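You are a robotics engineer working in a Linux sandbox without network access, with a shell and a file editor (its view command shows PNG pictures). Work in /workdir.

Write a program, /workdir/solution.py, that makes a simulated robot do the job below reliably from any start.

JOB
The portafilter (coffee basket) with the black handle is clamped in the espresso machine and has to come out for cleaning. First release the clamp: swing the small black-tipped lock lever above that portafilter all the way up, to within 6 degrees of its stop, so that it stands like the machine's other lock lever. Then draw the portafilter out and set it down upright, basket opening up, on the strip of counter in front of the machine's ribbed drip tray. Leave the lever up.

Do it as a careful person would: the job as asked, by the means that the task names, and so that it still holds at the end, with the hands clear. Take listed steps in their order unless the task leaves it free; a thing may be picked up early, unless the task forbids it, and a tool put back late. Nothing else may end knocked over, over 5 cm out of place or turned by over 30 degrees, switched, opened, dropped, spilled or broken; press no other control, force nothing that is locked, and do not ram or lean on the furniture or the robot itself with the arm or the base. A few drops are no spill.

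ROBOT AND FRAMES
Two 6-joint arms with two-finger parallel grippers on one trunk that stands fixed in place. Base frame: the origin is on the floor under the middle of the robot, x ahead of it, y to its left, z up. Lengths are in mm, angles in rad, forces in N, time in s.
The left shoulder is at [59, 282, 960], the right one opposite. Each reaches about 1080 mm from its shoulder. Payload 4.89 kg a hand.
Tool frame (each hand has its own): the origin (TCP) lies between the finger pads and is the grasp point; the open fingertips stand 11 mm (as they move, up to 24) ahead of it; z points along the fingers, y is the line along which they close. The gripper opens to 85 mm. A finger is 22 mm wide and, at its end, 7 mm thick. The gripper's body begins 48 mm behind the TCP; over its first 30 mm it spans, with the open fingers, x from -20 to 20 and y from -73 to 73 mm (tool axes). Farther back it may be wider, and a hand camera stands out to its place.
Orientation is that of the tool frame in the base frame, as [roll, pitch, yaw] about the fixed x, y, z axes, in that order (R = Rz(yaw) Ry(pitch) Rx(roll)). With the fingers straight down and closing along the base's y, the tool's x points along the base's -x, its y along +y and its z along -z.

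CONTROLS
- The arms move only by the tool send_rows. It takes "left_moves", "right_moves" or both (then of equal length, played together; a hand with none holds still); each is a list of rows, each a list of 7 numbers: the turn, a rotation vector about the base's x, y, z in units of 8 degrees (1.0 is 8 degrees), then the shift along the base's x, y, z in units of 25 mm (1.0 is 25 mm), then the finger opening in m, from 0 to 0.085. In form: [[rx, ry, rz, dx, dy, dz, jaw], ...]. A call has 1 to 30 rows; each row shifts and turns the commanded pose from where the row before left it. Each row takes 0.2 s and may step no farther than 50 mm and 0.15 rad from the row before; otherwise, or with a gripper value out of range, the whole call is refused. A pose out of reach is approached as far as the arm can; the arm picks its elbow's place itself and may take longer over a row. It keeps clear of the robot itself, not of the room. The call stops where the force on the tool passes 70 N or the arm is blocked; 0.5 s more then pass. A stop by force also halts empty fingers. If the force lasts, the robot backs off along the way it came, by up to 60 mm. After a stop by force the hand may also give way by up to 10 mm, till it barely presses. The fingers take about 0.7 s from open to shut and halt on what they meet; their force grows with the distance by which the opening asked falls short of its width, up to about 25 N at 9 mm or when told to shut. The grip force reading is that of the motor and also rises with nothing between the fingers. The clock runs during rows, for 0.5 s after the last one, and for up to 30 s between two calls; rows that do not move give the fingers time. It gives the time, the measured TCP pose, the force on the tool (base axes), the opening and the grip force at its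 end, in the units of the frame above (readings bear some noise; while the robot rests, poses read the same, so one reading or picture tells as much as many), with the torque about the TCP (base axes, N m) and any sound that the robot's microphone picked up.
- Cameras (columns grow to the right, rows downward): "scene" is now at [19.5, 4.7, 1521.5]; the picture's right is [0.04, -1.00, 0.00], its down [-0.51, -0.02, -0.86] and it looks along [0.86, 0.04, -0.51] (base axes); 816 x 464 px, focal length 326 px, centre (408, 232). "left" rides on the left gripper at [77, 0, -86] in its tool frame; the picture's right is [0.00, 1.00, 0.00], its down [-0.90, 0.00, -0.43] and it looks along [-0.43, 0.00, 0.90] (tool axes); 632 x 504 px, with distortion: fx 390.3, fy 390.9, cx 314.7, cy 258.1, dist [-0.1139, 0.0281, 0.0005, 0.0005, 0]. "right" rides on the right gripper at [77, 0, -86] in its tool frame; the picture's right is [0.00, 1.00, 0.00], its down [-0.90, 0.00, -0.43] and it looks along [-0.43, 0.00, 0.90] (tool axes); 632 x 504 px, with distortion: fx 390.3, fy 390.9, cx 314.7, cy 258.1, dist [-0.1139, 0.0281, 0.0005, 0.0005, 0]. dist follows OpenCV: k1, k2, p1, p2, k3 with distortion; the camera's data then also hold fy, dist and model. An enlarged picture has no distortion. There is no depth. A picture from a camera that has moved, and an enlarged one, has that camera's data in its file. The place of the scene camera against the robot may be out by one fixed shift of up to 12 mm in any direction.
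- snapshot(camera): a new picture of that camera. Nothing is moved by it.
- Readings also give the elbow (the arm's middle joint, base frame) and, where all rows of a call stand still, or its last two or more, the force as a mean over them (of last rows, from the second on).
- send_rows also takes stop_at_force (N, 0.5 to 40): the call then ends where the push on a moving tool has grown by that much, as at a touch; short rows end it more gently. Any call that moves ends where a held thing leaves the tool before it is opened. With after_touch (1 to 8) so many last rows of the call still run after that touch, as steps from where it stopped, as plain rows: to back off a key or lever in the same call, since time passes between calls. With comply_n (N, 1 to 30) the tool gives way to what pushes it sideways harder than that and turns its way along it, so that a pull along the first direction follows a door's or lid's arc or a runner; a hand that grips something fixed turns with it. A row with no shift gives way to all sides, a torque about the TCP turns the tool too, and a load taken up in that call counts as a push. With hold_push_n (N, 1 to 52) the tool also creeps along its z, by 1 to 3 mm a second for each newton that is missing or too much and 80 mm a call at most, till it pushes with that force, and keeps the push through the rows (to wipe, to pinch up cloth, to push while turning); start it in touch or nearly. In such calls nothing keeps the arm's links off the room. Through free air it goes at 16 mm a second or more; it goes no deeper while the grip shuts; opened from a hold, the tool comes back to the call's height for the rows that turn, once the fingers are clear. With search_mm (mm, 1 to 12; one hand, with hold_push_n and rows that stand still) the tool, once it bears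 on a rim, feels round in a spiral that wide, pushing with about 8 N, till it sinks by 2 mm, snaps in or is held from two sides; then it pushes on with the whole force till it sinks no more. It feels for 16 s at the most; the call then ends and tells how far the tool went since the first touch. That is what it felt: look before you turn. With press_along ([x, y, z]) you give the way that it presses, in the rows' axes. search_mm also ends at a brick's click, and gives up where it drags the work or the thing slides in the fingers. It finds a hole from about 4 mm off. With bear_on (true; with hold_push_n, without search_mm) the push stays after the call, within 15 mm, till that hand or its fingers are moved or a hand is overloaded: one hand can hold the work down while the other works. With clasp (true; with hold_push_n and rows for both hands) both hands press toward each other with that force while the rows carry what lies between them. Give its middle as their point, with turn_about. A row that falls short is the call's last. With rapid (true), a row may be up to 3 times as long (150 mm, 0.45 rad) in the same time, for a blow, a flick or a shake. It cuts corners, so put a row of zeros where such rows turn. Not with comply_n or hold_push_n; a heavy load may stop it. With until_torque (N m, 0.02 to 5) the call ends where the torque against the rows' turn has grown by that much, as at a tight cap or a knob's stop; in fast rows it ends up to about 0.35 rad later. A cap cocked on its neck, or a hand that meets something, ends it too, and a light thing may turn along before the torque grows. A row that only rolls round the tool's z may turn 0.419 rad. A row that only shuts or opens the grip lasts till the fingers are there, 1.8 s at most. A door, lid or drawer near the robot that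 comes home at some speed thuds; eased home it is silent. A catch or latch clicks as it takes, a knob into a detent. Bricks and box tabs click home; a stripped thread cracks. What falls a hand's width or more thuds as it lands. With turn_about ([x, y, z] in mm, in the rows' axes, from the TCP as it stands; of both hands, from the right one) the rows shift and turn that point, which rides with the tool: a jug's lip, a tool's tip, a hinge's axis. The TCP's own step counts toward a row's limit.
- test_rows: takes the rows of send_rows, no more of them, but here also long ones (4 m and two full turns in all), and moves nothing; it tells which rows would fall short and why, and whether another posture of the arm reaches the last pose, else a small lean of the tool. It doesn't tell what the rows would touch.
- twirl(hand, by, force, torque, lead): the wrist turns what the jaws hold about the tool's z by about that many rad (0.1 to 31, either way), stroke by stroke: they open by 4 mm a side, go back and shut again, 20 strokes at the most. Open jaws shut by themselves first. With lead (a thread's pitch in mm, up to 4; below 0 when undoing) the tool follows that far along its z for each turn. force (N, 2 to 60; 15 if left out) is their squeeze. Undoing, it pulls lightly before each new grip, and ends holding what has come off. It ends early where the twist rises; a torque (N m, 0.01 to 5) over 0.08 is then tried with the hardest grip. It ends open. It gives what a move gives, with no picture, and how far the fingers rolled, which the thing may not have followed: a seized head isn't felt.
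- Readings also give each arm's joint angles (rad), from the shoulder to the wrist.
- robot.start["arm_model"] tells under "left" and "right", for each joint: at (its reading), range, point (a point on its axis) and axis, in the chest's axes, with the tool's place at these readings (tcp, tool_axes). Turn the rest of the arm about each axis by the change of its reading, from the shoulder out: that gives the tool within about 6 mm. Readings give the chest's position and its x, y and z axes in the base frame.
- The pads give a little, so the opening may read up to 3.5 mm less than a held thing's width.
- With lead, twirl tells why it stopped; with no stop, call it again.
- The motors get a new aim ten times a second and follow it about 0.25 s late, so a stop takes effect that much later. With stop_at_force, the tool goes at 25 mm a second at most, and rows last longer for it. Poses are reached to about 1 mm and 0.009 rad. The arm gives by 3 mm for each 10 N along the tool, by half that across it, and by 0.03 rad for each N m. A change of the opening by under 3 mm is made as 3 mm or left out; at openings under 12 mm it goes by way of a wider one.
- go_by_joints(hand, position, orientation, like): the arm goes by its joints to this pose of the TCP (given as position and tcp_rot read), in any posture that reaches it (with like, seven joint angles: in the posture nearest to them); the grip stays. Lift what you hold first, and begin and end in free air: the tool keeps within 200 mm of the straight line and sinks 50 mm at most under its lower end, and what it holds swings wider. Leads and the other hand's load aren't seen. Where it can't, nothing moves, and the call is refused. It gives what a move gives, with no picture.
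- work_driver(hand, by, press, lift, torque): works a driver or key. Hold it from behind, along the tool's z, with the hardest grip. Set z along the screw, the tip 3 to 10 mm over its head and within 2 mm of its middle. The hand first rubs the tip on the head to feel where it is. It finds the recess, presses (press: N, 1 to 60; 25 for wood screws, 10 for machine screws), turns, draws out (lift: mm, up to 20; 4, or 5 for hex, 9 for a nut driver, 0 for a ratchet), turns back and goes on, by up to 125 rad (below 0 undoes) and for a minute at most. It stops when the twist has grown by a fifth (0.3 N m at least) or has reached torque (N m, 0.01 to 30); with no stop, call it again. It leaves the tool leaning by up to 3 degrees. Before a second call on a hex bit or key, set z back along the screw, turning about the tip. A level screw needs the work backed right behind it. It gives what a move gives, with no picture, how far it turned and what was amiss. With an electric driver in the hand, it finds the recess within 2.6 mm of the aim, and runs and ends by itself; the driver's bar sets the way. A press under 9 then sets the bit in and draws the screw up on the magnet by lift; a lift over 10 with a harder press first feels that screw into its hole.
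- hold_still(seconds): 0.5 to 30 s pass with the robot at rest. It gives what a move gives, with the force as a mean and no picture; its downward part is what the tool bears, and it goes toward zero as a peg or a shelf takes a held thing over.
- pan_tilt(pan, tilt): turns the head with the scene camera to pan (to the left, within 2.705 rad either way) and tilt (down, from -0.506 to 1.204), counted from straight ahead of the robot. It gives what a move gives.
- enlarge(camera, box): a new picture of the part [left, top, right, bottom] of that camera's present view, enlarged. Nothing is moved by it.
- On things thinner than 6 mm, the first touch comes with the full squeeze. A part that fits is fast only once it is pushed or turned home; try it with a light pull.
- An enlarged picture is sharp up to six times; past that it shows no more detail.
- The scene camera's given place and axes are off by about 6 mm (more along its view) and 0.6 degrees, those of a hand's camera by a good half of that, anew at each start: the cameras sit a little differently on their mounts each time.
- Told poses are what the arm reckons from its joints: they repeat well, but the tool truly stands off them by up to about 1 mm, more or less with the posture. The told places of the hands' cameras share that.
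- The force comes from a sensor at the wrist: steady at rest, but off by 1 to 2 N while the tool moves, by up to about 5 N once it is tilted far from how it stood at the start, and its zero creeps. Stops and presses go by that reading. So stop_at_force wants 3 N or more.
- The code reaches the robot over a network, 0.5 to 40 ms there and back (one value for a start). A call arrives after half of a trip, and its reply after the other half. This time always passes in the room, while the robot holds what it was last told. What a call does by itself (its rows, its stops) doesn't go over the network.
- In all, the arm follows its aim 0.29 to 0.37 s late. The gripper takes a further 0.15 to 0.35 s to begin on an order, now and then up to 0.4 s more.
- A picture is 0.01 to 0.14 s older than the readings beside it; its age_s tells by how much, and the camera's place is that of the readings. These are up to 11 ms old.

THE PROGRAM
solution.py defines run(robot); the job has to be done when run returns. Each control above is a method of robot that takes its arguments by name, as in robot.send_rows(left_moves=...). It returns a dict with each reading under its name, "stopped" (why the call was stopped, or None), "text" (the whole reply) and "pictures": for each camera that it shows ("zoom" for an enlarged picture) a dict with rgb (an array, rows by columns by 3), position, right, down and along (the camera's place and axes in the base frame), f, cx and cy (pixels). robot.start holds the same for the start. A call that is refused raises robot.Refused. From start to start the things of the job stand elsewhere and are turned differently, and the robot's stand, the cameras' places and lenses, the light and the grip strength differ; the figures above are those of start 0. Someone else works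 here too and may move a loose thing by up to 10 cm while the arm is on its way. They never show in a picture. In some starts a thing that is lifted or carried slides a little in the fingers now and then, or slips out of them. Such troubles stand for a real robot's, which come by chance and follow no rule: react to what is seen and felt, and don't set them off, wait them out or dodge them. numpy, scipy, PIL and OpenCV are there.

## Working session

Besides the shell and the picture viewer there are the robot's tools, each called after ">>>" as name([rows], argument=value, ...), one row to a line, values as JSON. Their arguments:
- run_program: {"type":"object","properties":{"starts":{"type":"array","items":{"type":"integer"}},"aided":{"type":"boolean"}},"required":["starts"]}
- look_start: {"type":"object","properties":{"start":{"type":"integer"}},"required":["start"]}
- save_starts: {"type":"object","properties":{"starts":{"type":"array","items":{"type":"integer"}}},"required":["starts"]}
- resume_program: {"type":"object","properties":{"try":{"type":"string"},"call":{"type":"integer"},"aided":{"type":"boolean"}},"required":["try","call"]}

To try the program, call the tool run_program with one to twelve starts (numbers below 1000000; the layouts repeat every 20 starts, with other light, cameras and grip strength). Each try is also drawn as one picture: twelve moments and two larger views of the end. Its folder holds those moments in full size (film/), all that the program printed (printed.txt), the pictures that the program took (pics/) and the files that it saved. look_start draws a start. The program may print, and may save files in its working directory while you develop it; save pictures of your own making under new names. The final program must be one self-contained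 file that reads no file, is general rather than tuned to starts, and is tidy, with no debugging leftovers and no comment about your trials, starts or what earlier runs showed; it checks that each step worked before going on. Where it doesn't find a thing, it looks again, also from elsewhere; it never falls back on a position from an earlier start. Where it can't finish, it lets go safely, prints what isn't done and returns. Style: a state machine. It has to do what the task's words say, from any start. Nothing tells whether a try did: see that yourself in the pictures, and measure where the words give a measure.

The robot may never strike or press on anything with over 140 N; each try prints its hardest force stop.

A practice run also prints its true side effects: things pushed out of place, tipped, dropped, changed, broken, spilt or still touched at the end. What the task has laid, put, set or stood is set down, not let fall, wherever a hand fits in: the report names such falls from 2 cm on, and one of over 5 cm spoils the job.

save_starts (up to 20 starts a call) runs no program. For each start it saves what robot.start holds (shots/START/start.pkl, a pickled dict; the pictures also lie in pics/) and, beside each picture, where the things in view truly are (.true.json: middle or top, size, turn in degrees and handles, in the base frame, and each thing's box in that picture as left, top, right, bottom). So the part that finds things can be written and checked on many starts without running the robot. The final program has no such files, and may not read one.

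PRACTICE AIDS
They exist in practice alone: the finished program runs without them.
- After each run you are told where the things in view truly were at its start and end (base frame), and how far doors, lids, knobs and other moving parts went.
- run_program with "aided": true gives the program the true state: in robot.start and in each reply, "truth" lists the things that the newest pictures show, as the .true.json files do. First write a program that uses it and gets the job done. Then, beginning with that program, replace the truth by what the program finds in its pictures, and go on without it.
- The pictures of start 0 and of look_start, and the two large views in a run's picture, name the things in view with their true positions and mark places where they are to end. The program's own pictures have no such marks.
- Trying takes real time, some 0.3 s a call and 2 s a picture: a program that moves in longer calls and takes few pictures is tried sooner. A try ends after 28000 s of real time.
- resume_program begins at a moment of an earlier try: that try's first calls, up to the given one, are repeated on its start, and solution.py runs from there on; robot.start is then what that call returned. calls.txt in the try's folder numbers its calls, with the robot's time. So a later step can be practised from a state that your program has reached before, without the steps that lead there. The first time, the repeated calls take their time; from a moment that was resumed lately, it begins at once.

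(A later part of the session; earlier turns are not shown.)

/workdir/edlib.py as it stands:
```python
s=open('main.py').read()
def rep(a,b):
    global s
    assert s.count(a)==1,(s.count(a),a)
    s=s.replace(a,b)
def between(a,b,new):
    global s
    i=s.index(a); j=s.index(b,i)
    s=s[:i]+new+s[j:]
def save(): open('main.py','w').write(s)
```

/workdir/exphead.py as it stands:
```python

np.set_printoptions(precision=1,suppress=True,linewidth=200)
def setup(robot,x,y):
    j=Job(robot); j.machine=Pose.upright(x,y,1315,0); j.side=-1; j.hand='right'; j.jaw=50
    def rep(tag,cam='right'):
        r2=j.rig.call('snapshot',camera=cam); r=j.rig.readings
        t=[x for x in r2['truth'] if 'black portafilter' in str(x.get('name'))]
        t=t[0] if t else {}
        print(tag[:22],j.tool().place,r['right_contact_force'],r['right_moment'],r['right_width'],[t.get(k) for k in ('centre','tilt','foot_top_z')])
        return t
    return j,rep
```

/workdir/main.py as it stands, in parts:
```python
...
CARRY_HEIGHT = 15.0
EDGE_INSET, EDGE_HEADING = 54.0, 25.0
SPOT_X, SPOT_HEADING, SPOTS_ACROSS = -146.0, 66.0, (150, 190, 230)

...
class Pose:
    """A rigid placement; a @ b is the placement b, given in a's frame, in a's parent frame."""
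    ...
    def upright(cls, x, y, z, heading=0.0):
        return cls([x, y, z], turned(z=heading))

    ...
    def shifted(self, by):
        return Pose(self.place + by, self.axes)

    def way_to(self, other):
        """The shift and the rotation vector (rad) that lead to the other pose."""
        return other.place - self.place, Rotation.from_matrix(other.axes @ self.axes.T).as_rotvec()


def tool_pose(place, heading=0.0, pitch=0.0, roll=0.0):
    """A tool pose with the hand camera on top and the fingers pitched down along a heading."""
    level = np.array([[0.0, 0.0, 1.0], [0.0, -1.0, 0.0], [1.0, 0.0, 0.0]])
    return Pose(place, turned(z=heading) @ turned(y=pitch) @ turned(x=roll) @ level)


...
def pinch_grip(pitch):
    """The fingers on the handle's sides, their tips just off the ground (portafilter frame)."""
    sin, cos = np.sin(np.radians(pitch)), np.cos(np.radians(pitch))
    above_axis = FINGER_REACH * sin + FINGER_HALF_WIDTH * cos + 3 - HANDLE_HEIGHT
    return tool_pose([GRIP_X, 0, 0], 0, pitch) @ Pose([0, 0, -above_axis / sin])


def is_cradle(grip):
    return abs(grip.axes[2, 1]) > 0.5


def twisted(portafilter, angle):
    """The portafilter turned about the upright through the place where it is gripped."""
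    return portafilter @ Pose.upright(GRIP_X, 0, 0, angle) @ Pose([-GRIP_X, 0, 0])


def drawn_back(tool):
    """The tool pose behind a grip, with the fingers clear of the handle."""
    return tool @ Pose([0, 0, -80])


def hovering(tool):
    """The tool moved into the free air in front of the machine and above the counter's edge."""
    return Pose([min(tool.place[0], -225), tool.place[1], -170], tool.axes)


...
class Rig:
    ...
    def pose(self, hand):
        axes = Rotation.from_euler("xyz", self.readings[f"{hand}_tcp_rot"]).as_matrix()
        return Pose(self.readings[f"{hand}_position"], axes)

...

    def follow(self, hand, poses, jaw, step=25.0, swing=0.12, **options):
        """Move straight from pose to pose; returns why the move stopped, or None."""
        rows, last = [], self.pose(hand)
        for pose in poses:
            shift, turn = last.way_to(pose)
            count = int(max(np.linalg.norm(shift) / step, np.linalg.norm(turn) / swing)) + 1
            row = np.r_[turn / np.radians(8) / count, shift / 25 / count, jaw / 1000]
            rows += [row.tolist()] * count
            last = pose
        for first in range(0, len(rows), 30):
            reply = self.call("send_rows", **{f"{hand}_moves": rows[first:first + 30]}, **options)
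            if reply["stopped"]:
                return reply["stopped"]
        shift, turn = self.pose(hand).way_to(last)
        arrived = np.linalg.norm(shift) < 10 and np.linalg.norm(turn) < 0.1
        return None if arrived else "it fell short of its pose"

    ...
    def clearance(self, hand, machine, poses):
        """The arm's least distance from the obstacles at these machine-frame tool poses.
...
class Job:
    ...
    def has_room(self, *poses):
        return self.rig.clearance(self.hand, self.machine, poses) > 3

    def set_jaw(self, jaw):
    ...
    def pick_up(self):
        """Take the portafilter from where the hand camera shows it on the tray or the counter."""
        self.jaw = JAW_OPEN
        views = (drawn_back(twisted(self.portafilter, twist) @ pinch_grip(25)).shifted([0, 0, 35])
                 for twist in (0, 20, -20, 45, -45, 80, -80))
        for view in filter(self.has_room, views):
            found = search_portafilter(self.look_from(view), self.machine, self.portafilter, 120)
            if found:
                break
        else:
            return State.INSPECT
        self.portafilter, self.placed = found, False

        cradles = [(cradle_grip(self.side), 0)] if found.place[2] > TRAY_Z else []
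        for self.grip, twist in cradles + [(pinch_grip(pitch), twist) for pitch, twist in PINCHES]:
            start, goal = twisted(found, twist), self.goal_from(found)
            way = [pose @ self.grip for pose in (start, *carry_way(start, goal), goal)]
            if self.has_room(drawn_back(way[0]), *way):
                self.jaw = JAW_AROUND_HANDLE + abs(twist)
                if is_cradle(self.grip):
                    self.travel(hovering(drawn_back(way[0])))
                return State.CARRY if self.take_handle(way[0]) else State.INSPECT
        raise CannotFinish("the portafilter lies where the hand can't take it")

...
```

View /workdir/runs/024_start70/film.png

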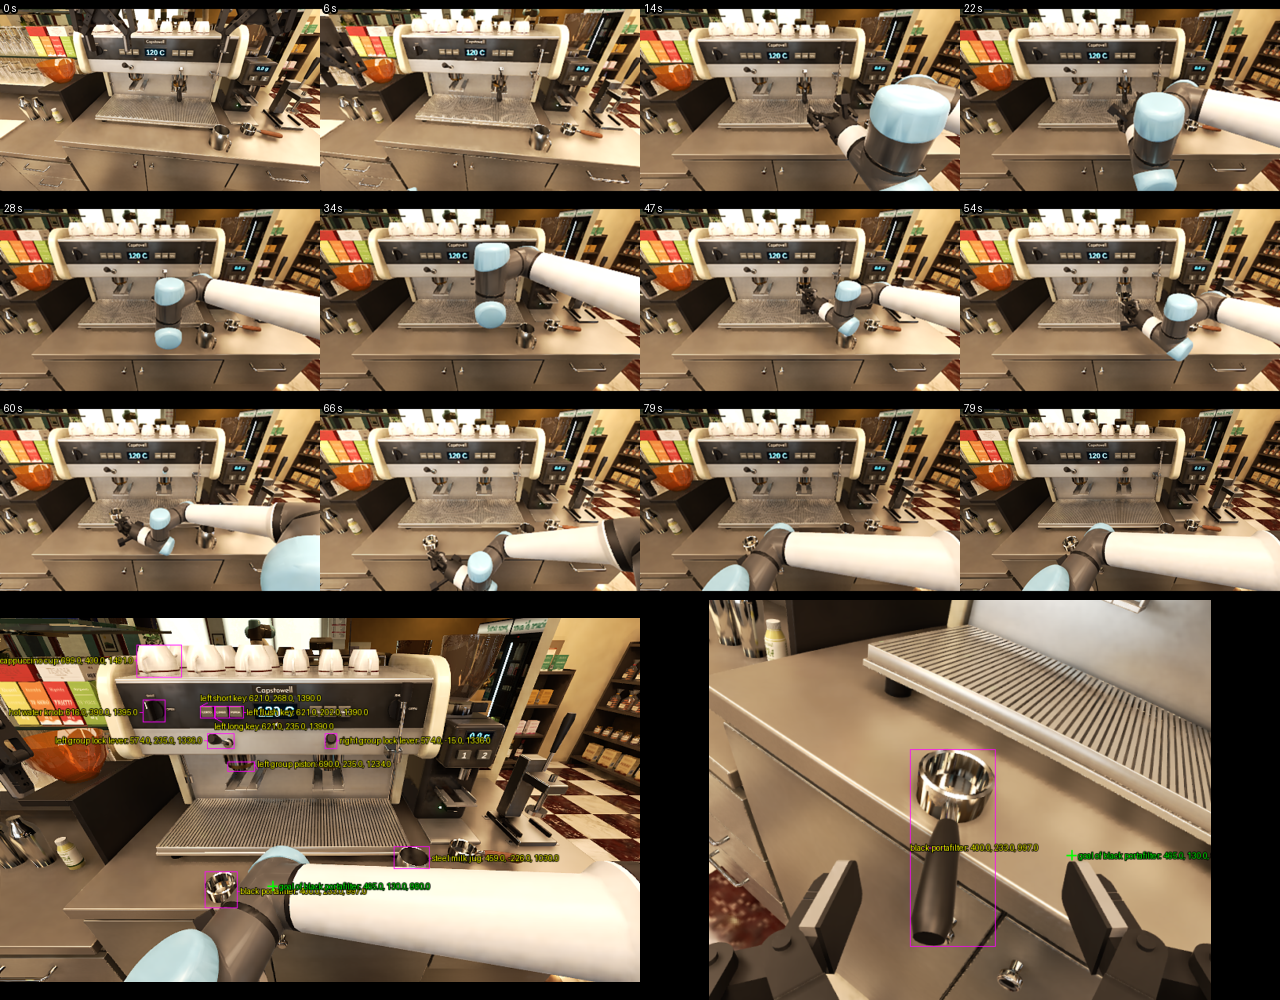

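```bash
cd /workdir && cat > exp1.py <<'EOF'
def run(robot):
    j,rep=setup(robot,623,110)
    def test(*poses,show=False):
        rows,last=[],j.rig.pose('right')
        for p in poses:
            p=j.machine@p; s,t=last.way_to(p); last=p
            rows.append(np.r_[t/np.radians(8),s/25,0.05].tolist())
        r=robot.test_rows(right_moves=rows)
        if show: print({k:str(v)[:300] for k,v in r.items() if not k.startswith(('left_','right_','chest','head'))})
        return 'short' not in r['text']
    pf=Pose.upright(-169,150,-315,25)
    test(drawn_back(pf@pinch_grip(25)).shifted([0,0,35]),show=True)
    test(pf@pinch_grip(25),show=True)
    for y in (-125,0,150,230):
      for h in (-20,0,25,35):
        pf=Pose.upright(-169,y,-315,h)
        print(y,h,[''.join('+' if test((pf@pinch_grip(p)).shifted([dx,0,35])) else '.' for dx in (-100,-80,-60,-40,-20,0,20)) for p in (25,42,55)])
EOF
cat main.py exphead.py exp1.py > solution.py
```

```text
(no output)
```

>>> resume_program(try="024_start70", call=32)

```text
start 70: the program ran to its end; ended at 78 s after 338 calls; force stops 0; side effects: none; picture: runs/025_start70/film.png
truly, at the start (base frame, mm): right group lock lever middle [577.0, -15.0, 1287.0], turned to 55.0 degrees (shut 0.0, open 55.0); black portafilter middle [631.0, -15.0, 1187.0], turned -90.0 degrees; coffee station edge top [465.0, 130.0, 980.0], turned -90.0 degrees; steam wand middle [578.0, -170.0, 1370.0], slid to 0.0 (shut 0.0, open 105.0); steam knob middle [615.0, -170.0, 1395.0], turned to 0.0 degrees (shut 0.0, open 90.0); left group lock lever middle [574.0, 235.0, 1336.0], turned to 0.0 degrees (shut 0.0, open 55.0); right flush key middle [621.0, -48.0, 1390.0], slid to -0.0 (shut 0.0, open 4.0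); left flush key middle [621.0, 202.0, 1390.0], slid to -0.0 (shut 0.0, open 4.0); left long key middle [621.0, 235.0, 1390.0], slid to -0.0 (shut 0.0, open 4.0); right long key middle [621.0, -15.0, 1390.0], slid to -0.0 (shut 0.0, open 4.0); left short key middle [621.0, 268.0, 1390.0], slid to -0.0 (shut 0.0, open 4.0); right short key middle [621.0, 18.0, 1390.0], slid to -0.0 (shut 0.0, open 4.0); hot water knob middle [616.0, 390.0, 1395.0], turned to 0.0 degrees (shut 0.0, open 90.0); espresso cup middle [699.0, -105.0, 1486.0], turned 180.0 degrees; cappuccino cup middle [699.0, 170.0, 1491.0], turned 180.0 degrees; espresso cup middle [699.0, -18.0, 1486.0], turned 180.0 degrees
truly, at the end (base frame, mm): right group lock lever middle [574.0, -15.0, 1336.0], turned to 0.0 degrees (shut 0.0, open 55.0); black portafilter middle [400.0, 233.0, 997.0], turned -64.0 degrees; coffee station edge top [465.0, 130.0, 980.0], turned -90.0 degrees; left group lock lever middle [574.0, 235.0, 1336.0], turned to 0.0 degrees (shut 0.0, open 55.0); hot water knob middle [616.0, 390.0, 1395.0], turned to 0.0 degrees (shut 0.0, open 90.0); left short key middle [621.0, 268.0, 1390.0], slid to -0.0 (shut 0.0, open 4.0); left long key middle [621.0, 235.0, 1390.0], slid to -0.0 (shut 0.0, open 4.0); left group piston middle [690.0, 235.0, 1234.0], slid to 0.0 (shut 0.0, open 28.0); left flush key middle [621.0, 202.0, 1390.0], slid to -0.0 (shut 0.0, open 4.0); right short key middle [621.0, 18.0, 1390.0], slid to -0.0 (shut 0.0, open 4.0); right group piston middle [690.0, -15.0, 1234.0], slid to 0.0 (shut 0.0, open 28.0); right long key middle [621.0, -15.0, 1390.0], slid to -0.0 (shut 0.0, open 4.0); steel milk jug middle [459.0, -226.0, 1030.0], turned 20.0 degrees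; right flush key middle [621.0, -48.0, 1390.0], slid to -0.0 (shut 0.0, open 4.0); cappuccino cup middle [699.0, 400.0, 1491.0], turned 180.0 degrees
truly, parts that move: right group lock lever turns from 0 (shut) to 55 (open) degrees: 55 at the start, -0 to 55 on the way, 0 at the end; steam wand slides from 0 (shut) to 105 (open) mm: 0 at the start, 0 to 0 on the way, 0 at the end; steam knob turns from 0 (shut) to 90 (open) degrees: 0 at the start, 0 to 0 on the way, 0 at the end; left group lock lever turns from 0 (shut) to 55 (open) degrees: 0 at the start, 0 to 0 on the way, 0 at the end; right flush key slides from 0 (shut) to 4 (open) mm: -0 at the start, -0 to -0 on the way, -0 at the end; left flush key slides from 0 (shut) to 4 (open) mm: -0 at the start, -0 to -0 on the way, -0 at the end; left long key slides from 0 (shut) to 4 (open) mm: -0 at the start, -0 to -0 on the way, -0 at the end; right long key slides from 0 (shut) to 4 (open) mm: -0 at the start, -0 to -0 on the way, -0 at the end
{'stopped': 'None', 'text': 'right hand would fall short: row 1 (row 1: the arm would meet the other arm; short by 13.0 mm and 0.262 rad; another posture of the arm reaches the last pose)', 'right hand would fall short': 'row 1 (row 1: the arm would meet the other arm; short by 13.0 mm and 0.262 rad; another posture of the arm reaches the last pose)', 'pictures': '{}'}
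{'stopped': 'None', 'text': 'every row is in reach', 'every row is in reach': '', 'pictures': '{}'}
-125 -20 ['...++++', '...++++', '.......']
-125 0 ['+++++++', '+++++++', '+++++++']
-125 25 ['+++++++', '+++++++', '+++++++']
-125 35 ['+++++++', '+++++++', '+++++++']
0 -20 ['.......', '.......', '.......']
0 0 ['...++++', '...++++', '...++++']
0 25 ['+++++++', '+++++++', '+++++++']
0 35 ['+++++++', '+++++++', '+++++++']
150 -20 ['.......', '.......', '.......']
150 0 ['.......', '.......', '.......']
150 25 ['..+++++', '..+++++', '.++++++']
150 35 ['+++++++', '+++++++', '+++++++']
230 -20 ['.......', '.......', '.......']
230 0 ['.......', '.......', '.......']
230 25 ['.....++', '...++++', '.......']
230 35 ['.++++++', '+++++++', '.++++..']
```

```bash
cd /workdir && python - <<'EOF'
from edlib import *
rep("EDGE_INSET, EDGE_HEADING = 54.0, 25.0","EDGE_INSET, EDGE_HEADING = 51.0, 31.0")
rep("(150, 190, 230)","(150, 190, 110)")
between('def drawn_back','def hovering','''def drawn_back(tool):
    """The tool pose from which a grip is approached, with the fingers clear of the handle."""
    if is_cradle(tool):
        return tool @ Pose([0, 0, -80])
    return (tool @ Pose([0, 0, -30])).shifted([0, 0, 35])


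''')
rep("views = (drawn_back(twisted(self.portafilter, twist) @ pinch_grip(25)).shifted([0, 0, 35])",
    "views = (twisted(self.portafilter, twist) @ tool_pose([-160, 0, 72], pitch=25)")
rep('''        return self.rig.clearance(self.hand, self.machine, poses) > 3
''','''        """Whether the arm can go through these poses, clear of the room and of the robot."""
        return (self.rig.clearance(self.hand, self.machine, poses) > 3
                and self.rig.reaches(self.hand, [self.machine @ pose for pose in poses], self.jaw))
''')
between('    def follow(','        for first in range','''    def rows(self, hand, poses, jaw, step, swing):
        """Rows that lead straight from pose to pose, each within step (mm) and swing (rad)."""
        rows, last = [], self.pose(hand)
        for pose in poses:
            shift, turn = last.way_to(pose)
            count = int(max(np.linalg.norm(shift) / step, np.linalg.norm(turn) / swing)) + 1
            row = np.r_[turn / np.radians(8) / count, shift / 25 / count, jaw / 1000]
            rows += [row.tolist()] * count
            last = pose
        return rows

    def reaches(self, hand, poses, jaw):
        rows = self.rows(hand, poses, jaw, np.inf, np.inf)
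        return "fall short" not in self.robot.test_rows(**{f"{hand}_moves": rows})["text"]

    def follow(self, hand, poses, jaw, step=25.0, swing=0.12, **options):
        """Move through the poses; returns why the move stopped, or None."""
        rows = self.rows(hand, poses, jaw, step, swing)
''')
rep("self.pose(hand).way_to(last)","self.pose(hand).way_to(poses[-1])")
save()
EOF
cat main.py devtail.py > solution.py && python -c "import solution"
cat > summ.sh <<'EOF'
for d in runs/$1_*; do echo "$d: $(grep -E '^[A-Z_]+$' $d/log.txt | cut -c1-3,7-8 | tr '\n' ' ' | sed 's/CLEVI FINAC TURRI SUR RAILE CHELE GRA DRAUT CAR SETWN LET PICP CAR SETWN LET CHELE INST DON/normal/') g=$(grep -A1 '^DRAW_OUT' $d/log.txt | grep -o ' g [0-9.]*' | head -1) reach=$(grep -c 'LEANT\|out of reach' $d/log.txt) lost=$(grep -c 'left the tool' $d/log.txt) $(grep '   MACHINE' $d/log.txt | tail -1 | cut -c12-50) $(cat $d/printed.txt)"; done
EOF
```

```text
(no output)
```

>>> run_program(starts=[110,103,104,105,107,108,109,112])

```text
start 110: the program ran to its end; ended at 103 s after 54 calls; force stops 0; side effects: none; picture: runs/026_start110/film.png
truly, at the start (base frame, mm): right group lock lever middle [577.0, -15.0, 1287.0], turned to 55.0 degrees (shut 0.0, open 55.0); black portafilter middle [631.0, -15.0, 1187.0], turned -90.0 degrees; coffee station edge top [465.0, 130.0, 980.0], turned -90.0 degrees; steam wand middle [578.0, -170.0, 1370.0], slid to 0.0 (shut 0.0, open 105.0); steam knob middle [615.0, -170.0, 1395.0], turned to 0.0 degrees (shut 0.0, open 90.0); left group lock lever middle [574.0, 235.0, 1336.0], turned to 0.0 degrees (shut 0.0, open 55.0); right flush key middle [621.0, -48.0, 1390.0], slid to -0.0 (shut 0.0, open 4.0); left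 flush key middle [621.0, 202.0, 1390.0], slid to -0.0 (shut 0.0, open 4.0); right long key middle [621.0, -15.0, 1390.0], slid to -0.0 (shut 0.0, open 4.0); left long key middle [621.0, 235.0, 1390.0], slid to -0.0 (shut 0.0, open 4.0); left short key middle [621.0, 268.0, 1390.0], slid to -0.0 (shut 0.0, open 4.0); right short key middle [621.0, 18.0, 1390.0], slid to -0.0 (shut 0.0, open 4.0); espresso cup middle [699.0, -105.0, 1486.0], turned 180.0 degrees; hot water knob middle [616.0, 390.0, 1395.0], turned to 0.0 degrees (shut 0.0, open 90.0); left group piston middle [690.0, 235.0, 1234.0], slid to 0.0 (shut 0.0, open 28.0); right group piston middle [690.0, -15.0, 1207.0], slid to 27.7 (shut 0.0, open 28.0)
truly, at the end (base frame, mm): right group lock lever middle [574.0, -15.0, 1336.0], turned to 0.0 degrees (shut 0.0, open 55.0); black portafilter middle [453.0, 207.0, 997.0], turned -24.0 degrees; coffee station edge top [465.0, 130.0, 980.0], turned -90.0 degrees; steel milk jug middle [459.0, -226.0, 1030.0], turned 20.0 degrees; steam wand middle [578.0, -170.0, 1370.0], slid to 0.0 (shut 0.0, open 105.0); steam knob middle [615.0, -170.0, 1395.0], turned to 0.0 degrees (shut 0.0, open 90.0); right flush key middle [621.0, -48.0, 1390.0], slid to -0.0 (shut 0.0, open 4.0); hot water knob middle [616.0, 390.0, 1395.0], turned to 0.0 degrees (shut 0.0, open 90.0); grinder single dose key middle [685.0, -392.0, 1260.0], slid to -0.0 (shut 0.0, open 4.0); right long key middle [621.0, -15.0, 1390.0], slid to -0.0 (shut 0.0, open 4.0); left group lock lever middle [574.0, 235.0, 1336.0], turned to 0.0 degrees (shut 0.0, open 55.0); right group piston middle [690.0, -15.0, 1234.0], slid to 0.0 (shut 0.0, open 28.0); wooden portafilter middle [570.0, -471.0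, 997.0], turned -15.0 degrees; right short key middle [621.0, 18.0, 1390.0], slid to -0.0 (shut 0.0, open 4.0); grinder double dose key middle [685.0, -448.0, 1260.0], slid to -0.0 (shut 0.0, open 4.0); left short key middle [621.0, 268.0, 1390.0], slid to -0.0 (shut 0.0, open 4.0)
truly, parts that move: right group lock lever turns from 0 (shut) to 55 (open) degrees: 55 at the start, -0 to 55 on the way, 0 at the end; steam wand slides from 0 (shut) to 105 (open) mm: 0 at the start, 0 to 0 on the way, 0 at the end; steam knob turns from 0 (shut) to 90 (open) degrees: 0 at the start, 0 to 0 on the way, 0 at the end; left group lock lever turns from 0 (shut) to 55 (open) degrees: 0 at the start, 0 to 0 on the way, 0 at the end; right flush key slides from 0 (shut) to 4 (open) mm: -0 at the start, -0 to -0 on the way, -0 at the end; left flush key slides from 0 (shut) to 4 (open) mm: -0 at the start, -0 to -0 on the way, -0 at the end; right long key slides from 0 (shut) to 4 (open) mm: -0 at the start, -0 to -0 on the way, -0 at the end; left long key slides from 0 (shut) to 4 (open) mm: -0 at the start, -0 to -0 on the way, -0 at the end

start 103: the program ran to its end; ended at 107 s after 54 calls; force stops 0; side effects: none; picture: runs/026_start103/film.png
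truly, at the start (base frame, mm): right group lock lever middle [627.0, -15.0, 1287.0], turned to 55.0 degrees (shut 0.0, open 55.0); black portafilter middle [681.0, -15.0, 1187.0], turned -90.0 degrees; coffee station edge top [515.0, 130.0, 980.0], turned -90.0 degrees; steam wand middle [628.0, -170.0, 1370.0], slid to 0.0 (shut 0.0, open 105.0); left group lock lever middle [624.0, 235.0, 1336.0], turned to 0.0 degrees (shut 0.0, open 55.0); steam knob middle [665.0, -170.0, 1395.0], turned to 0.0 degrees (shut 0.0, open 90.0); right flush key middle [671.0, -48.0, 1390.0], slid to -0.0 (shut 0.0, open 4.0); right long key middle [671.0, -15.0, 1390.0], slid to -0.0 (shut 0.0, open 4.0); left flush key middle [671.0, 202.0, 1390.0], slid to -0.0 (shut 0.0, open 4.0); right short key middle [671.0, 18.0, 1390.0], slid to -0.0 (shut 0.0, open 4.0); left long key middle [671.0, 235.0, 1390.0], slid to -0.0 (shut 0.0, open 4.0); left short key middle [671.0, 268.0, 1390.0], slid to -0.0 (shut 0.0, open 4.0); espresso cup middle [749.0, -105.0, 1486.0], turned 180.0 degrees; espresso cup middle [749.0, -18.0, 1486.0], turned 180.0 degrees; cappuccino cup middle [749.0, 170.0, 1491.0], turned 180.0 degrees; espresso cup middle [749.0, 69.0, 1486.0], turned 180.0 degrees
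truly, at the end (base frame, mm): right group lock lever middle [624.0, -15.0, 1336.0], turned to 0.0 degrees (shut 0.0, open 55.0); black portafilter middle [503.0, 205.0, 997.0], turned -24.0 degrees; coffee station edge top [515.0, 130.0, 980.0], turned -90.0 degrees; steel milk jug middle [509.0, -226.0, 1030.0], turned 20.0 degrees; steam wand middle [628.0, -170.0, 1370.0], slid to 0.0 (shut 0.0, open 105.0); steam knob middle [665.0, -170.0, 1395.0], turned to 0.0 degrees (shut 0.0, open 90.0); right flush key middle [671.0, -48.0, 1390.0], slid to -0.0 (shut 0.0, open 4.0); grinder single dose key middle [735.0, -392.0, 1260.0], slid to -0.0 (shut 0.0, open 4.0); right long key middle [671.0, -15.0, 1390.0], slid to -0.0 (shut 0.0, open 4.0); right group piston middle [740.0, -15.0, 1234.0], slid to 0.0 (shut 0.0, open 28.0); grinder double dose key middle [735.0, -448.0, 1260.0], slid to -0.0 (shut 0.0, open 4.0); right short key middle [671.0, 18.0, 1390.0], slid to -0.0 (shut 0.0, open 4.0); hot water knob middle [666.0, 390.0, 1395.0], turned to 0.0 degrees (shut 0.0, open 90.0); left group lock lever middle [624.0, 235.0, 1336.0], turned to 0.0 degrees (shut 0.0, open 55.0); left short key middle [671.0, 268.0, 1390.0], slid to -0.0 (shut 0.0, open 4.0); espresso cup middle [749.0, -105.0, 1486.0], turned 180.0 degrees
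truly, parts that move: right group lock lever turns from 0 (shut) to 55 (open) degrees: 55 at the start, -0 to 55 on the way, 0 at the end; steam wand slides from 0 (shut) to 105 (open) mm: 0 at the start, 0 to 0 on the way, 0 at the end; left group lock lever turns from 0 (shut) to 55 (open) degrees: 0 at the start, 0 to 0 on the way, 0 at the end; steam knob turns from 0 (shut) to 90 (open) degrees: 0 at the start, 0 to 0 on the way, 0 at the end; right flush key slides from 0 (shut) to 4 (open) mm: -0 at the start, -0 to -0 on the way, -0 at the end; right long key slides from 0 (shut) to 4 (open) mm: -0 at the start, -0 to -0 on the way, -0 at the end; left flush key slides from 0 (shut) to 4 (open) mm: -0 at the start, -0 to -0 on the way, -0 at the end; right short key slides from 0 (shut) to 4 (open) mm: -0 at the start, -0 to -0 on the way, -0 at the end

start 104: the program ran to its end; ended at 108 s after 54 calls; force stops 0; side effects: none; picture: runs/026_start104/film.png
truly, at the start (base frame, mm): right group lock lever middle [627.0, -15.0, 1287.0], turned to 55.0 degrees (shut 0.0, open 55.0); black portafilter middle [681.0, -15.0, 1187.0], turned -90.0 degrees; coffee station edge top [515.0, 130.0, 980.0], turned -90.0 degrees; steam wand middle [628.0, -170.0, 1370.0], slid to 0.0 (shut 0.0, open 105.0); left group lock lever middle [624.0, 235.0, 1336.0], turned to 0.0 degrees (shut 0.0, open 55.0); steam knob middle [665.0, -170.0, 1395.0], turned to 0.0 degrees (shut 0.0, open 90.0); left flush key middle [671.0, 202.0, 1390.0], slid to -0.0 (shut 0.0, open 4.0); right flush key middle [671.0, -48.0, 1390.0], slid to -0.0 (shut 0.0, open 4.0); left long key middle [671.0, 235.0, 1390.0], slid to -0.0 (shut 0.0, open 4.0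); right long key middle [671.0, -15.0, 1390.0], slid to -0.0 (shut 0.0, open 4.0); left short key middle [671.0, 268.0, 1390.0], slid to -0.0 (shut 0.0, open 4.0); right short key middle [671.0, 18.0, 1390.0], slid to -0.0 (shut 0.0, open 4.0); hot water knob middle [665.0, 390.0, 1395.0], turned to 0.0 degrees (shut 0.0, open 90.0); espresso cup middle [749.0, -105.0, 1486.0], turned -180.0 degrees; cappuccino cup middle [749.0, 170.0, 1491.0], turned -180.0 degrees; espresso cup middle [749.0, 69.0, 1486.0], turned -180.0 degrees
truly, at the end (base frame, mm): right group lock lever middle [624.0, -15.0, 1336.0], turned to 0.0 degrees (shut 0.0, open 55.0); black portafilter middle [502.0, 206.0, 997.0], turned -24.0 degrees; coffee station edge top [515.0, 130.0, 980.0], turned -90.0 degrees; steel milk jug middle [509.0, -226.0, 1030.0], turned 20.0 degrees; steam wand middle [628.0, -170.0, 1370.0], slid to 0.0 (shut 0.0, open 105.0); steam knob middle [665.0, -170.0, 1395.0], turned to 0.0 degrees (shut 0.0, open 90.0); right flush key middle [671.0, -48.0, 1390.0], slid to -0.0 (shut 0.0, open 4.0); grinder single dose key middle [735.0, -392.0, 1260.0], slid to -0.0 (shut 0.0, open 4.0); right long key middle [671.0, -15.0, 1390.0], slid to -0.0 (shut 0.0, open 4.0); wooden portafilter middle [620.0, -446.0, 997.0], turned -15.0 degrees; right group piston middle [740.0, -15.0, 1234.0], slid to 0.0 (shut 0.0, open 28.0); right short key middle [671.0, 18.0, 1390.0], slid to -0.0 (shut 0.0, open 4.0); grinder double dose key middle [735.0, -448.0, 1260.0], slid to -0.0 (shut 0.0, open 4.0); hot water knob middle [665.0, 390.0, 1395.0], turned to 0.0 degrees (shut 0.0, open 90.0); left group lock lever middle [624.0, 235.0, 1336.0], turned to 0.0 degrees (shut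 0.0, open 55.0); left short key middle [671.0, 268.0, 1390.0], slid to -0.0 (shut 0.0, open 4.0)
truly, parts that move: right group lock lever turns from 0 (shut) to 55 (open) degrees: 55 at the start, -0 to 55 on the way, 0 at the end; steam wand slides from 0 (shut) to 105 (open) mm: 0 at the start, 0 to 0 on the way, 0 at the end; left group lock lever turns from 0 (shut) to 55 (open) degrees: 0 at the start, 0 to 0 on the way, 0 at the end; steam knob turns from 0 (shut) to 90 (open) degrees: 0 at the start, 0 to 0 on the way, 0 at the end; left flush key slides from 0 (shut) to 4 (open) mm: -0 at the start, -0 to -0 on the way, -0 at the end; right flush key slides from 0 (shut) to 4 (open) mm: -0 at the start, -0 to -0 on the way, -0 at the end; left long key slides from 0 (shut) to 4 (open) mm: -0 at the start, -0 to -0 on the way, -0 at the end; right long key slides from 0 (shut) to 4 (open) mm: -0 at the start, -0 to -0 on the way, -0 at the end

start 105: the program ran to its end; ended at 105 s after 54 calls; force stops 0; side effects: none; picture: runs/026_start105/film.png
truly, at the start (base frame, mm): right group lock lever middle [627.0, -15.0, 1287.0], turned to 55.0 degrees (shut 0.0, open 55.0); black portafilter middle [681.0, -15.0, 1187.0], turned -90.0 degrees; coffee station edge top [515.0, 130.0, 980.0], turned -90.0 degrees; steam wand middle [628.0, -170.0, 1370.0], slid to 0.0 (shut 0.0, open 105.0); steam knob middle [665.0, -170.0, 1395.0], turned to 0.0 degrees (shut 0.0, open 90.0); left group lock lever middle [624.0, 235.0, 1336.0], turned to 0.0 degrees (shut 0.0, open 55.0); right flush key middle [671.0, -48.0, 1390.0], slid to -0.0 (shut 0.0, open 4.0); right long key middle [671.0, -15.0, 1390.0], slid to -0.0 (shut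 0.0, open 4.0); left flush key middle [671.0, 202.0, 1390.0], slid to -0.0 (shut 0.0, open 4.0); left long key middle [671.0, 235.0, 1390.0], slid to -0.0 (shut 0.0, open 4.0); left short key middle [671.0, 268.0, 1390.0], slid to -0.0 (shut 0.0, open 4.0); right short key middle [671.0, 18.0, 1390.0], slid to -0.0 (shut 0.0, open 4.0); hot water knob middle [666.0, 390.0, 1395.0], turned to 0.0 degrees (shut 0.0, open 90.0); espresso cup middle [749.0, -105.0, 1486.0], turned 180.0 degrees; espresso cup middle [749.0, -18.0, 1486.0], turned 180.0 degrees; cappuccino cup middle [749.0, 170.0, 1491.0], turned 180.0 degrees
truly, at the end (base frame, mm): right group lock lever middle [624.0, -15.0, 1336.0], turned to 0.0 degrees (shut 0.0, open 55.0); black portafilter middle [503.0, 204.0, 997.0], turned -24.0 degrees; coffee station edge top [515.0, 130.0, 980.0], turned -90.0 degrees; steel milk jug middle [509.0, -226.0, 1030.0], turned 20.0 degrees; steam wand middle [628.0, -170.0, 1370.0], slid to 0.0 (shut 0.0, open 105.0); steam knob middle [665.0, -170.0, 1395.0], turned to 0.0 degrees (shut 0.0, open 90.0); right flush key middle [671.0, -48.0, 1390.0], slid to -0.0 (shut 0.0, open 4.0); right long key middle [671.0, -15.0, 1390.0], slid to -0.0 (shut 0.0, open 4.0); right group piston middle [740.0, -15.0, 1234.0], slid to 0.0 (shut 0.0, open 28.0); right short key middle [671.0, 18.0, 1390.0], slid to -0.0 (shut 0.0, open 4.0); grinder double dose key middle [735.0, -448.0, 1260.0], slid to -0.0 (shut 0.0, open 4.0); hot water knob middle [666.0, 390.0, 1395.0], turned to 0.0 degrees (shut 0.0, open 90.0); left group lock lever middle [624.0, 235.0, 1336.0], turned to 0.0 degrees (shut 0.0, open 55.0); left short key middle [671.0, 268.0, 1390.0], slid to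 -0.0 (shut 0.0, open 4.0); espresso cup middle [749.0, -105.0, 1486.0], turned 180.0 degrees; bean hopper gate middle [789.0, -420.0, 1376.0], slid to 35.0 (shut 0.0, open 35.0)
truly, parts that move: right group lock lever turns from 0 (shut) to 55 (open) degrees: 55 at the start, -0 to 55 on the way, 0 at the end; steam wand slides from 0 (shut) to 105 (open) mm: 0 at the start, 0 to 0 on the way, 0 at the end; steam knob turns from 0 (shut) to 90 (open) degrees: 0 at the start, 0 to 0 on the way, 0 at the end; left group lock lever turns from 0 (shut) to 55 (open) degrees: 0 at the start, 0 to 0 on the way, 0 at the end; right flush key slides from 0 (shut) to 4 (open) mm: -0 at the start, -0 to -0 on the way, -0 at the end; right long key slides from 0 (shut) to 4 (open) mm: -0 at the start, -0 to -0 on the way, -0 at the end; left flush key slides from 0 (shut) to 4 (open) mm: -0 at the start, -0 to -0 on the way, -0 at the end; left long key slides from 0 (shut) to 4 (open) mm: -0 at the start, -0 to -0 on the way, -0 at the end

start 107: the program ran to its end; ended at 105 s after 55 calls; force stops 0; side effects: none; picture: runs/026_start107/film.png
truly, at the start (base frame, mm): right group lock lever middle [627.0, -65.0, 1287.0], turned to 55.0 degrees (shut 0.0, open 55.0); black portafilter middle [681.0, -65.0, 1187.0], turned -90.0 degrees; coffee station edge top [515.0, 80.0, 980.0], turned -90.0 degrees; left group lock lever middle [624.0, 185.0, 1336.0], turned to 0.0 degrees (shut 0.0, open 55.0); steam wand middle [628.0, -220.0, 1370.0], slid to 0.0 (shut 0.0, open 105.0); left flush key middle [671.0, 152.0, 1390.0], slid to -0.0 (shut 0.0, open 4.0); left long key middle [671.0, 185.0, 1390.0], slid to -0.0 (shut 0.0, open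 4.0); left short key middle [671.0, 218.0, 1390.0], slid to -0.0 (shut 0.0, open 4.0); steam knob middle [665.0, -220.0, 1395.0], turned to 0.0 degrees (shut 0.0, open 90.0); right flush key middle [671.0, -98.0, 1390.0], slid to -0.0 (shut 0.0, open 4.0); right long key middle [671.0, -65.0, 1390.0], slid to -0.0 (shut 0.0, open 4.0); hot water knob middle [666.0, 340.0, 1395.0], turned to 0.0 degrees (shut 0.0, open 90.0); right short key middle [671.0, -32.0, 1390.0], slid to -0.0 (shut 0.0, open 4.0); cappuccino cup middle [749.0, 120.0, 1491.0], turned 180.0 degrees; cappuccino cup middle [749.0, 235.0, 1491.0], turned 180.0 degrees; espresso cup middle [749.0, -155.0, 1486.0], turned 180.0 degrees
truly, at the end (base frame, mm): right group lock lever middle [624.0, -65.0, 1336.0], turned to 0.0 degrees (shut 0.0, open 55.0); black portafilter middle [502.0, 155.0, 997.0], turned -24.0 degrees; coffee station edge top [515.0, 80.0, 980.0], turned -90.0 degrees; steel milk jug middle [509.0, -276.0, 1030.0], turned 20.0 degrees; steam wand middle [628.0, -220.0, 1370.0], slid to 0.0 (shut 0.0, open 105.0); steam knob middle [665.0, -220.0, 1395.0], turned to 0.0 degrees (shut 0.0, open 90.0); right flush key middle [671.0, -98.0, 1390.0], slid to -0.0 (shut 0.0, open 4.0); wooden portafilter middle [620.0, -458.0, 997.0], turned -15.0 degrees; grinder single dose key middle [735.0, -442.0, 1260.0], slid to -0.0 (shut 0.0, open 4.0); right long key middle [671.0, -65.0, 1390.0], slid to -0.0 (shut 0.0, open 4.0); right group piston middle [740.0, -65.0, 1234.0], slid to 0.0 (shut 0.0, open 28.0); right short key middle [671.0, -32.0, 1390.0], slid to -0.0 (shut 0.0, open 4.0); grinder double dose key middle [735.0, -498.0, 1260.0], slid to -0.0 (shut 0.0, open 4.0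); hot water knob middle [666.0, 340.0, 1395.0], turned to 0.0 degrees (shut 0.0, open 90.0); left group lock lever middle [624.0, 185.0, 1336.0], turned to 0.0 degrees (shut 0.0, open 55.0); espresso cup middle [749.0, -155.0, 1486.0], turned 180.0 degrees
truly, parts that move: right group lock lever turns from 0 (shut) to 55 (open) degrees: 55 at the start, -0 to 55 on the way, 0 at the end; left group lock lever turns from 0 (shut) to 55 (open) degrees: 0 at the start, 0 to 0 on the way, 0 at the end; steam wand slides from 0 (shut) to 105 (open) mm: 0 at the start, 0 to 0 on the way, 0 at the end; left flush key slides from 0 (shut) to 4 (open) mm: -0 at the start, -0 to -0 on the way, -0 at the end; left long key slides from 0 (shut) to 4 (open) mm: -0 at the start, -0 to -0 on the way, -0 at the end; left short key slides from 0 (shut) to 4 (open) mm: -0 at the start, -0 to -0 on the way, -0 at the end; steam knob turns from 0 (shut) to 90 (open) degrees: 0 at the start, 0 to 0 on the way, 0 at the end; right flush key slides from 0 (shut) to 4 (open) mm: -0 at the start, -0 to -0 on the way, -0 at the end

start 108: the program ran to its end; ended at 107 s after 54 calls; force stops 0; side effects: none; picture: runs/026_start108/film.png
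truly, at the start (base frame, mm): right group lock lever middle [627.0, -65.0, 1287.0], turned to 55.0 degrees (shut 0.0, open 55.0); black portafilter middle [681.0, -65.0, 1187.0], turned -90.0 degrees; coffee station edge top [515.0, 80.0, 980.0], turned -90.0 degrees; steam wand middle [628.0, -220.0, 1370.0], slid to 0.0 (shut 0.0, open 105.0); left group lock lever middle [624.0, 185.0, 1336.0], turned to 0.0 degrees (shut 0.0, open 55.0); left flush key middle [671.0, 152.0, 1390.0], slid to -0.0 (shut 0.0, open 4.0); left long key middle [671.0, 185.0, 1390.0], slid to -0.0 (shut 0.0, open 4.0); steam knob middle [665.0, -220.0, 1395.0], turned to 0.0 degrees (shut 0.0, open 90.0); left short key middle [671.0, 218.0, 1390.0], slid to -0.0 (shut 0.0, open 4.0); right flush key middle [671.0, -98.0, 1390.0], slid to -0.0 (shut 0.0, open 4.0); right long key middle [671.0, -65.0, 1390.0], slid to -0.0 (shut 0.0, open 4.0); right short key middle [671.0, -32.0, 1390.0], slid to -0.0 (shut 0.0, open 4.0); hot water knob middle [666.0, 340.0, 1395.0], turned to 0.0 degrees (shut 0.0, open 90.0); cappuccino cup middle [749.0, 120.0, 1491.0], turned 180.0 degrees; espresso cup middle [749.0, -155.0, 1486.0], turned 180.0 degrees; cappuccino cup middle [749.0, 235.0, 1491.0], turned 180.0 degrees
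truly, at the end (base frame, mm): right group lock lever middle [624.0, -65.0, 1336.0], turned to 0.0 degrees (shut 0.0, open 55.0); black portafilter middle [504.0, 156.0, 997.0], turned -24.0 degrees; coffee station edge top [515.0, 80.0, 980.0], turned -90.0 degrees; steel milk jug middle [509.0, -276.0, 1030.0], turned 20.0 degrees; steam wand middle [628.0, -220.0, 1370.0], slid to 0.0 (shut 0.0, open 105.0); steam knob middle [665.0, -220.0, 1395.0], turned to 0.0 degrees (shut 0.0, open 90.0); right flush key middle [671.0, -98.0, 1390.0], slid to -0.0 (shut 0.0, open 4.0); wooden portafilter middle [620.0, -460.0, 997.0], turned -15.0 degrees; grinder single dose key middle [735.0, -442.0, 1260.0], slid to -0.0 (shut 0.0, open 4.0); right long key middle [671.0, -65.0, 1390.0], slid to -0.0 (shut 0.0, open 4.0); right group piston middle [740.0, -65.0, 1234.0], slid to 0.0 (shut 0.0, open 28.0); right short key middle [671.0, -32.0, 1390.0], slid to -0.0 (shut 0.0, open 4.0); grinder double dose key middle [735.0, -498.0, 1260.0], slid to -0.0 (shut 0.0, open 4.0); hot water knob middle [666.0, 340.0, 1395.0], turned to 0.0 degrees (shut 0.0, open 90.0); left group lock lever middle [624.0, 185.0, 1336.0], turned to 0.0 degrees (shut 0.0, open 55.0); espresso cup middle [749.0, -155.0, 1486.0], turned 180.0 degrees
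truly, parts that move: right group lock lever turns from 0 (shut) to 55 (open) degrees: 55 at the start, -0 to 55 on the way, 0 at the end; steam wand slides from 0 (shut) to 105 (open) mm: 0 at the start, 0 to 0 on the way, 0 at the end; left group lock lever turns from 0 (shut) to 55 (open) degrees: 0 at the start, 0 to 0 on the way, 0 at the end; left flush key slides from 0 (shut) to 4 (open) mm: -0 at the start, -0 to -0 on the way, -0 at the end; left long key slides from 0 (shut) to 4 (open) mm: -0 at the start, -0 to -0 on the way, -0 at the end; steam knob turns from 0 (shut) to 90 (open) degrees: 0 at the start, 0 to 0 on the way, 0 at the end; left short key slides from 0 (shut) to 4 (open) mm: -0 at the start, -0 to -0 on the way, -0 at the end; right flush key slides from 0 (shut) to 4 (open) mm: -0 at the start, -0 to -0 on the way, -0 at the end

start 109: the program ran to its end; ended at 106 s after 55 calls; force stops 0; side effects: none; picture: runs/026_start109/film.png
truly, at the start (base frame, mm): right group lock lever middle [577.0, -65.0, 1287.0], turned to 55.0 degrees (shut 0.0, open 55.0); black portafilter middle [631.0, -65.0, 1187.0], turned -90.0 degrees; coffee station edge top [465.0, 80.0, 980.0], turned -90.0 degrees; left group lock lever middle [574.0, 185.0, 1336.0], turned to 0.0 degrees (shut 0.0, open 55.0); steam wand middle [578.0, -220.0, 1370.0], slid to 0.0 (shut 0.0, open 105.0); left flush key middle [621.0, 152.0, 1390.0], slid to -0.0 (shut 0.0, open 4.0); left long key middle [621.0, 185.0, 1390.0], slid to -0.0 (shut 0.0, open 4.0); left short key middle [621.0, 218.0, 1390.0], slid to -0.0 (shut 0.0, open 4.0); steam knob middle [615.0, -220.0, 1395.0], turned to 0.0 degrees (shut 0.0, open 90.0); right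 flush key middle [621.0, -98.0, 1390.0], slid to -0.0 (shut 0.0, open 4.0); right short key middle [621.0, -32.0, 1390.0], slid to -0.0 (shut 0.0, open 4.0); right long key middle [621.0, -65.0, 1390.0], slid to -0.0 (shut 0.0, open 4.0); hot water knob middle [616.0, 340.0, 1395.0], turned to 0.0 degrees (shut 0.0, open 90.0); cappuccino cup middle [699.0, 120.0, 1491.0], turned 180.0 degrees; espresso cup middle [699.0, 19.0, 1486.0], turned 180.0 degrees; cappuccino cup middle [699.0, 235.0, 1491.0], turned 180.0 degrees
truly, at the end (base frame, mm): right group lock lever middle [574.0, -65.0, 1336.0], turned to 0.0 degrees (shut 0.0, open 55.0); black portafilter middle [452.0, 153.0, 997.0], turned -24.0 degrees; coffee station edge top [465.0, 80.0, 980.0], turned -90.0 degrees; steel milk jug middle [459.0, -276.0, 1030.0], turned 20.0 degrees; steam wand middle [578.0, -220.0, 1370.0], slid to 0.0 (shut 0.0, open 105.0); steam knob middle [615.0, -220.0, 1395.0], turned to 0.0 degrees (shut 0.0, open 90.0); right flush key middle [621.0, -98.0, 1390.0], slid to -0.0 (shut 0.0, open 4.0); grinder single dose key middle [685.0, -442.0, 1260.0], slid to -0.0 (shut 0.0, open 4.0); hot water knob middle [616.0, 340.0, 1395.0], turned to 0.0 degrees (shut 0.0, open 90.0); right long key middle [621.0, -65.0, 1390.0], slid to -0.0 (shut 0.0, open 4.0); right group piston middle [690.0, -65.0, 1234.0], slid to 0.0 (shut 0.0, open 28.0); right short key middle [621.0, -32.0, 1390.0], slid to -0.0 (shut 0.0, open 4.0); grinder double dose key middle [685.0, -498.0, 1260.0], slid to -0.0 (shut 0.0, open 4.0); left group lock lever middle [574.0, 185.0, 1336.0], turned to 0.0 degrees (shut 0.0, open 55.0); left short key middle [621.0, 218.0, 1390.0], slid to -0.0 (shut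 0.0, open 4.0); left long key middle [621.0, 185.0, 1390.0], slid to -0.0 (shut 0.0, open 4.0)
truly, parts that move: right group lock lever turns from 0 (shut) to 55 (open) degrees: 55 at the start, -0 to 55 on the way, 0 at the end; left group lock lever turns from 0 (shut) to 55 (open) degrees: 0 at the start, 0 to 0 on the way, 0 at the end; steam wand slides from 0 (shut) to 105 (open) mm: 0 at the start, 0 to 0 on the way, 0 at the end; left flush key slides from 0 (shut) to 4 (open) mm: -0 at the start, -0 to -0 on the way, -0 at the end; left long key slides from 0 (shut) to 4 (open) mm: -0 at the start, -0 to -0 on the way, -0 at the end; left short key slides from 0 (shut) to 4 (open) mm: -0 at the start, -0 to -0 on the way, -0 at the end; steam knob turns from 0 (shut) to 90 (open) degrees: 0 at the start, 0 to 0 on the way, 0 at the end; right flush key slides from 0 (shut) to 4 (open) mm: -0 at the start, -0 to -0 on the way, -0 at the end

start 112: the program ran to its end; ended at 106 s after 54 calls; force stops 0; side effects: none; picture: runs/026_start112/film.png
truly, at the start (base frame, mm): right group lock lever middle [627.0, -65.0, 1287.0], turned to 55.0 degrees (shut 0.0, open 55.0); black portafilter middle [681.0, -65.0, 1187.0], turned -90.0 degrees; coffee station edge top [515.0, 80.0, 980.0], turned -90.0 degrees; left group lock lever middle [624.0, 185.0, 1336.0], turned to 0.0 degrees (shut 0.0, open 55.0); steam wand middle [628.0, -220.0, 1370.0], slid to 0.0 (shut 0.0, open 105.0); left flush key middle [671.0, 152.0, 1390.0], slid to -0.0 (shut 0.0, open 4.0); left long key middle [671.0, 185.0, 1390.0], slid to -0.0 (shut 0.0, open 4.0); left short key middle [671.0, 218.0, 1390.0], slid to -0.0 (shut 0.0, open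 4.0); steam knob middle [665.0, -220.0, 1395.0], turned to 0.0 degrees (shut 0.0, open 90.0); right short key middle [671.0, -32.0, 1390.0], slid to -0.0 (shut 0.0, open 4.0); right flush key middle [671.0, -98.0, 1390.0], slid to -0.0 (shut 0.0, open 4.0); right long key middle [671.0, -65.0, 1390.0], slid to -0.0 (shut 0.0, open 4.0); hot water knob middle [666.0, 340.0, 1395.0], turned to 0.0 degrees (shut 0.0, open 90.0); cappuccino cup middle [749.0, 120.0, 1491.0], turned 180.0 degrees; espresso cup middle [749.0, 19.0, 1486.0], turned 180.0 degrees; cappuccino cup middle [749.0, 235.0, 1491.0], turned 180.0 degrees
truly, at the end (base frame, mm): right group lock lever middle [624.0, -65.0, 1336.0], turned to 0.0 degrees (shut 0.0, open 55.0); black portafilter middle [504.0, 154.0, 997.0], turned -24.0 degrees; coffee station edge top [515.0, 80.0, 980.0], turned -90.0 degrees; steel milk jug middle [509.0, -276.0, 1030.0], turned 20.0 degrees; steam wand middle [628.0, -220.0, 1370.0], slid to 0.0 (shut 0.0, open 105.0); steam knob middle [665.0, -220.0, 1395.0], turned to 0.0 degrees (shut 0.0, open 90.0); right flush key middle [671.0, -98.0, 1390.0], slid to -0.0 (shut 0.0, open 4.0); wooden portafilter middle [620.0, -446.0, 997.0], turned -15.0 degrees; grinder single dose key middle [735.0, -442.0, 1260.0], slid to -0.0 (shut 0.0, open 4.0); right long key middle [671.0, -65.0, 1390.0], slid to -0.0 (shut 0.0, open 4.0); right group piston middle [740.0, -65.0, 1234.0], slid to 0.0 (shut 0.0, open 28.0); right short key middle [671.0, -32.0, 1390.0], slid to -0.0 (shut 0.0, open 4.0); grinder double dose key middle [735.0, -498.0, 1260.0], slid to -0.0 (shut 0.0, open 4.0); hot water knob middle [666.0, 340.0, 1395.0], turned to 0.0 degrees (shut 0.0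, open 90.0); left group lock lever middle [624.0, 185.0, 1336.0], turned to 0.0 degrees (shut 0.0, open 55.0); espresso cup middle [749.0, -155.0, 1486.0], turned 180.0 degrees
truly, parts that move: right group lock lever turns from 0 (shut) to 55 (open) degrees: 55 at the start, -0 to 55 on the way, 0 at the end; left group lock lever turns from 0 (shut) to 55 (open) degrees: 0 at the start, 0 to 0 on the way, 0 at the end; steam wand slides from 0 (shut) to 105 (open) mm: 0 at the start, 0 to 0 on the way, 0 at the end; left flush key slides from 0 (shut) to 4 (open) mm: -0 at the start, -0 to -0 on the way, -0 at the end; left long key slides from 0 (shut) to 4 (open) mm: -0 at the start, -0 to -0 on the way, -0 at the end; left short key slides from 0 (shut) to 4 (open) mm: -0 at the start, -0 to -0 on the way, -0 at the end; steam knob turns from 0 (shut) to 90 (open) degrees: 0 at the start, 0 to 0 on the way, 0 at the end; right short key slides from 0 (shut) to 4 (open) mm: -0 at the start, -0 to -0 on the way, -0 at the end
```

```bash
cd /workdir && bash summ.sh 026
```

```text
runs/026_start103: normal  g= g 22.4 reach=0 lost=0 Pose([ 673.13  109.63 1314.63],0.2) [ 3 
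runs/026_start104: normal  g= g 43.6 reach=0 lost=0 Pose([ 672.29  111.24 1315.46],0.3) [ 1 
runs/026_start105: normal  g= g 33.8 reach=0 lost=0 Pose([ 673.96  110.27 1315.2 ],0.2) [-1 
runs/026_start107: normal  g= g 22.5 reach=0 lost=0 Pose([ 672.68   59.78 1314.6 ],0.1) [   
runs/026_start108: normal  g= g 45.0 reach=0 lost=0 Pose([ 673.78   59.68 1314.67],-0.1) [  
runs/026_start109: normal  g= g 19.7 reach=0 lost=0 Pose([ 622.59   59.49 1315.4 ],0.0) [-0 
runs/026_start110: normal  g= g 38.9 reach=0 lost=0 Pose([ 622.54  109.53 1314.44],0.0) [-0 
runs/026_start112: normal  g= g 33.8 reach=0 lost=0 Pose([ 674.19   60.34 1315.25],0.3) [ 1 
```

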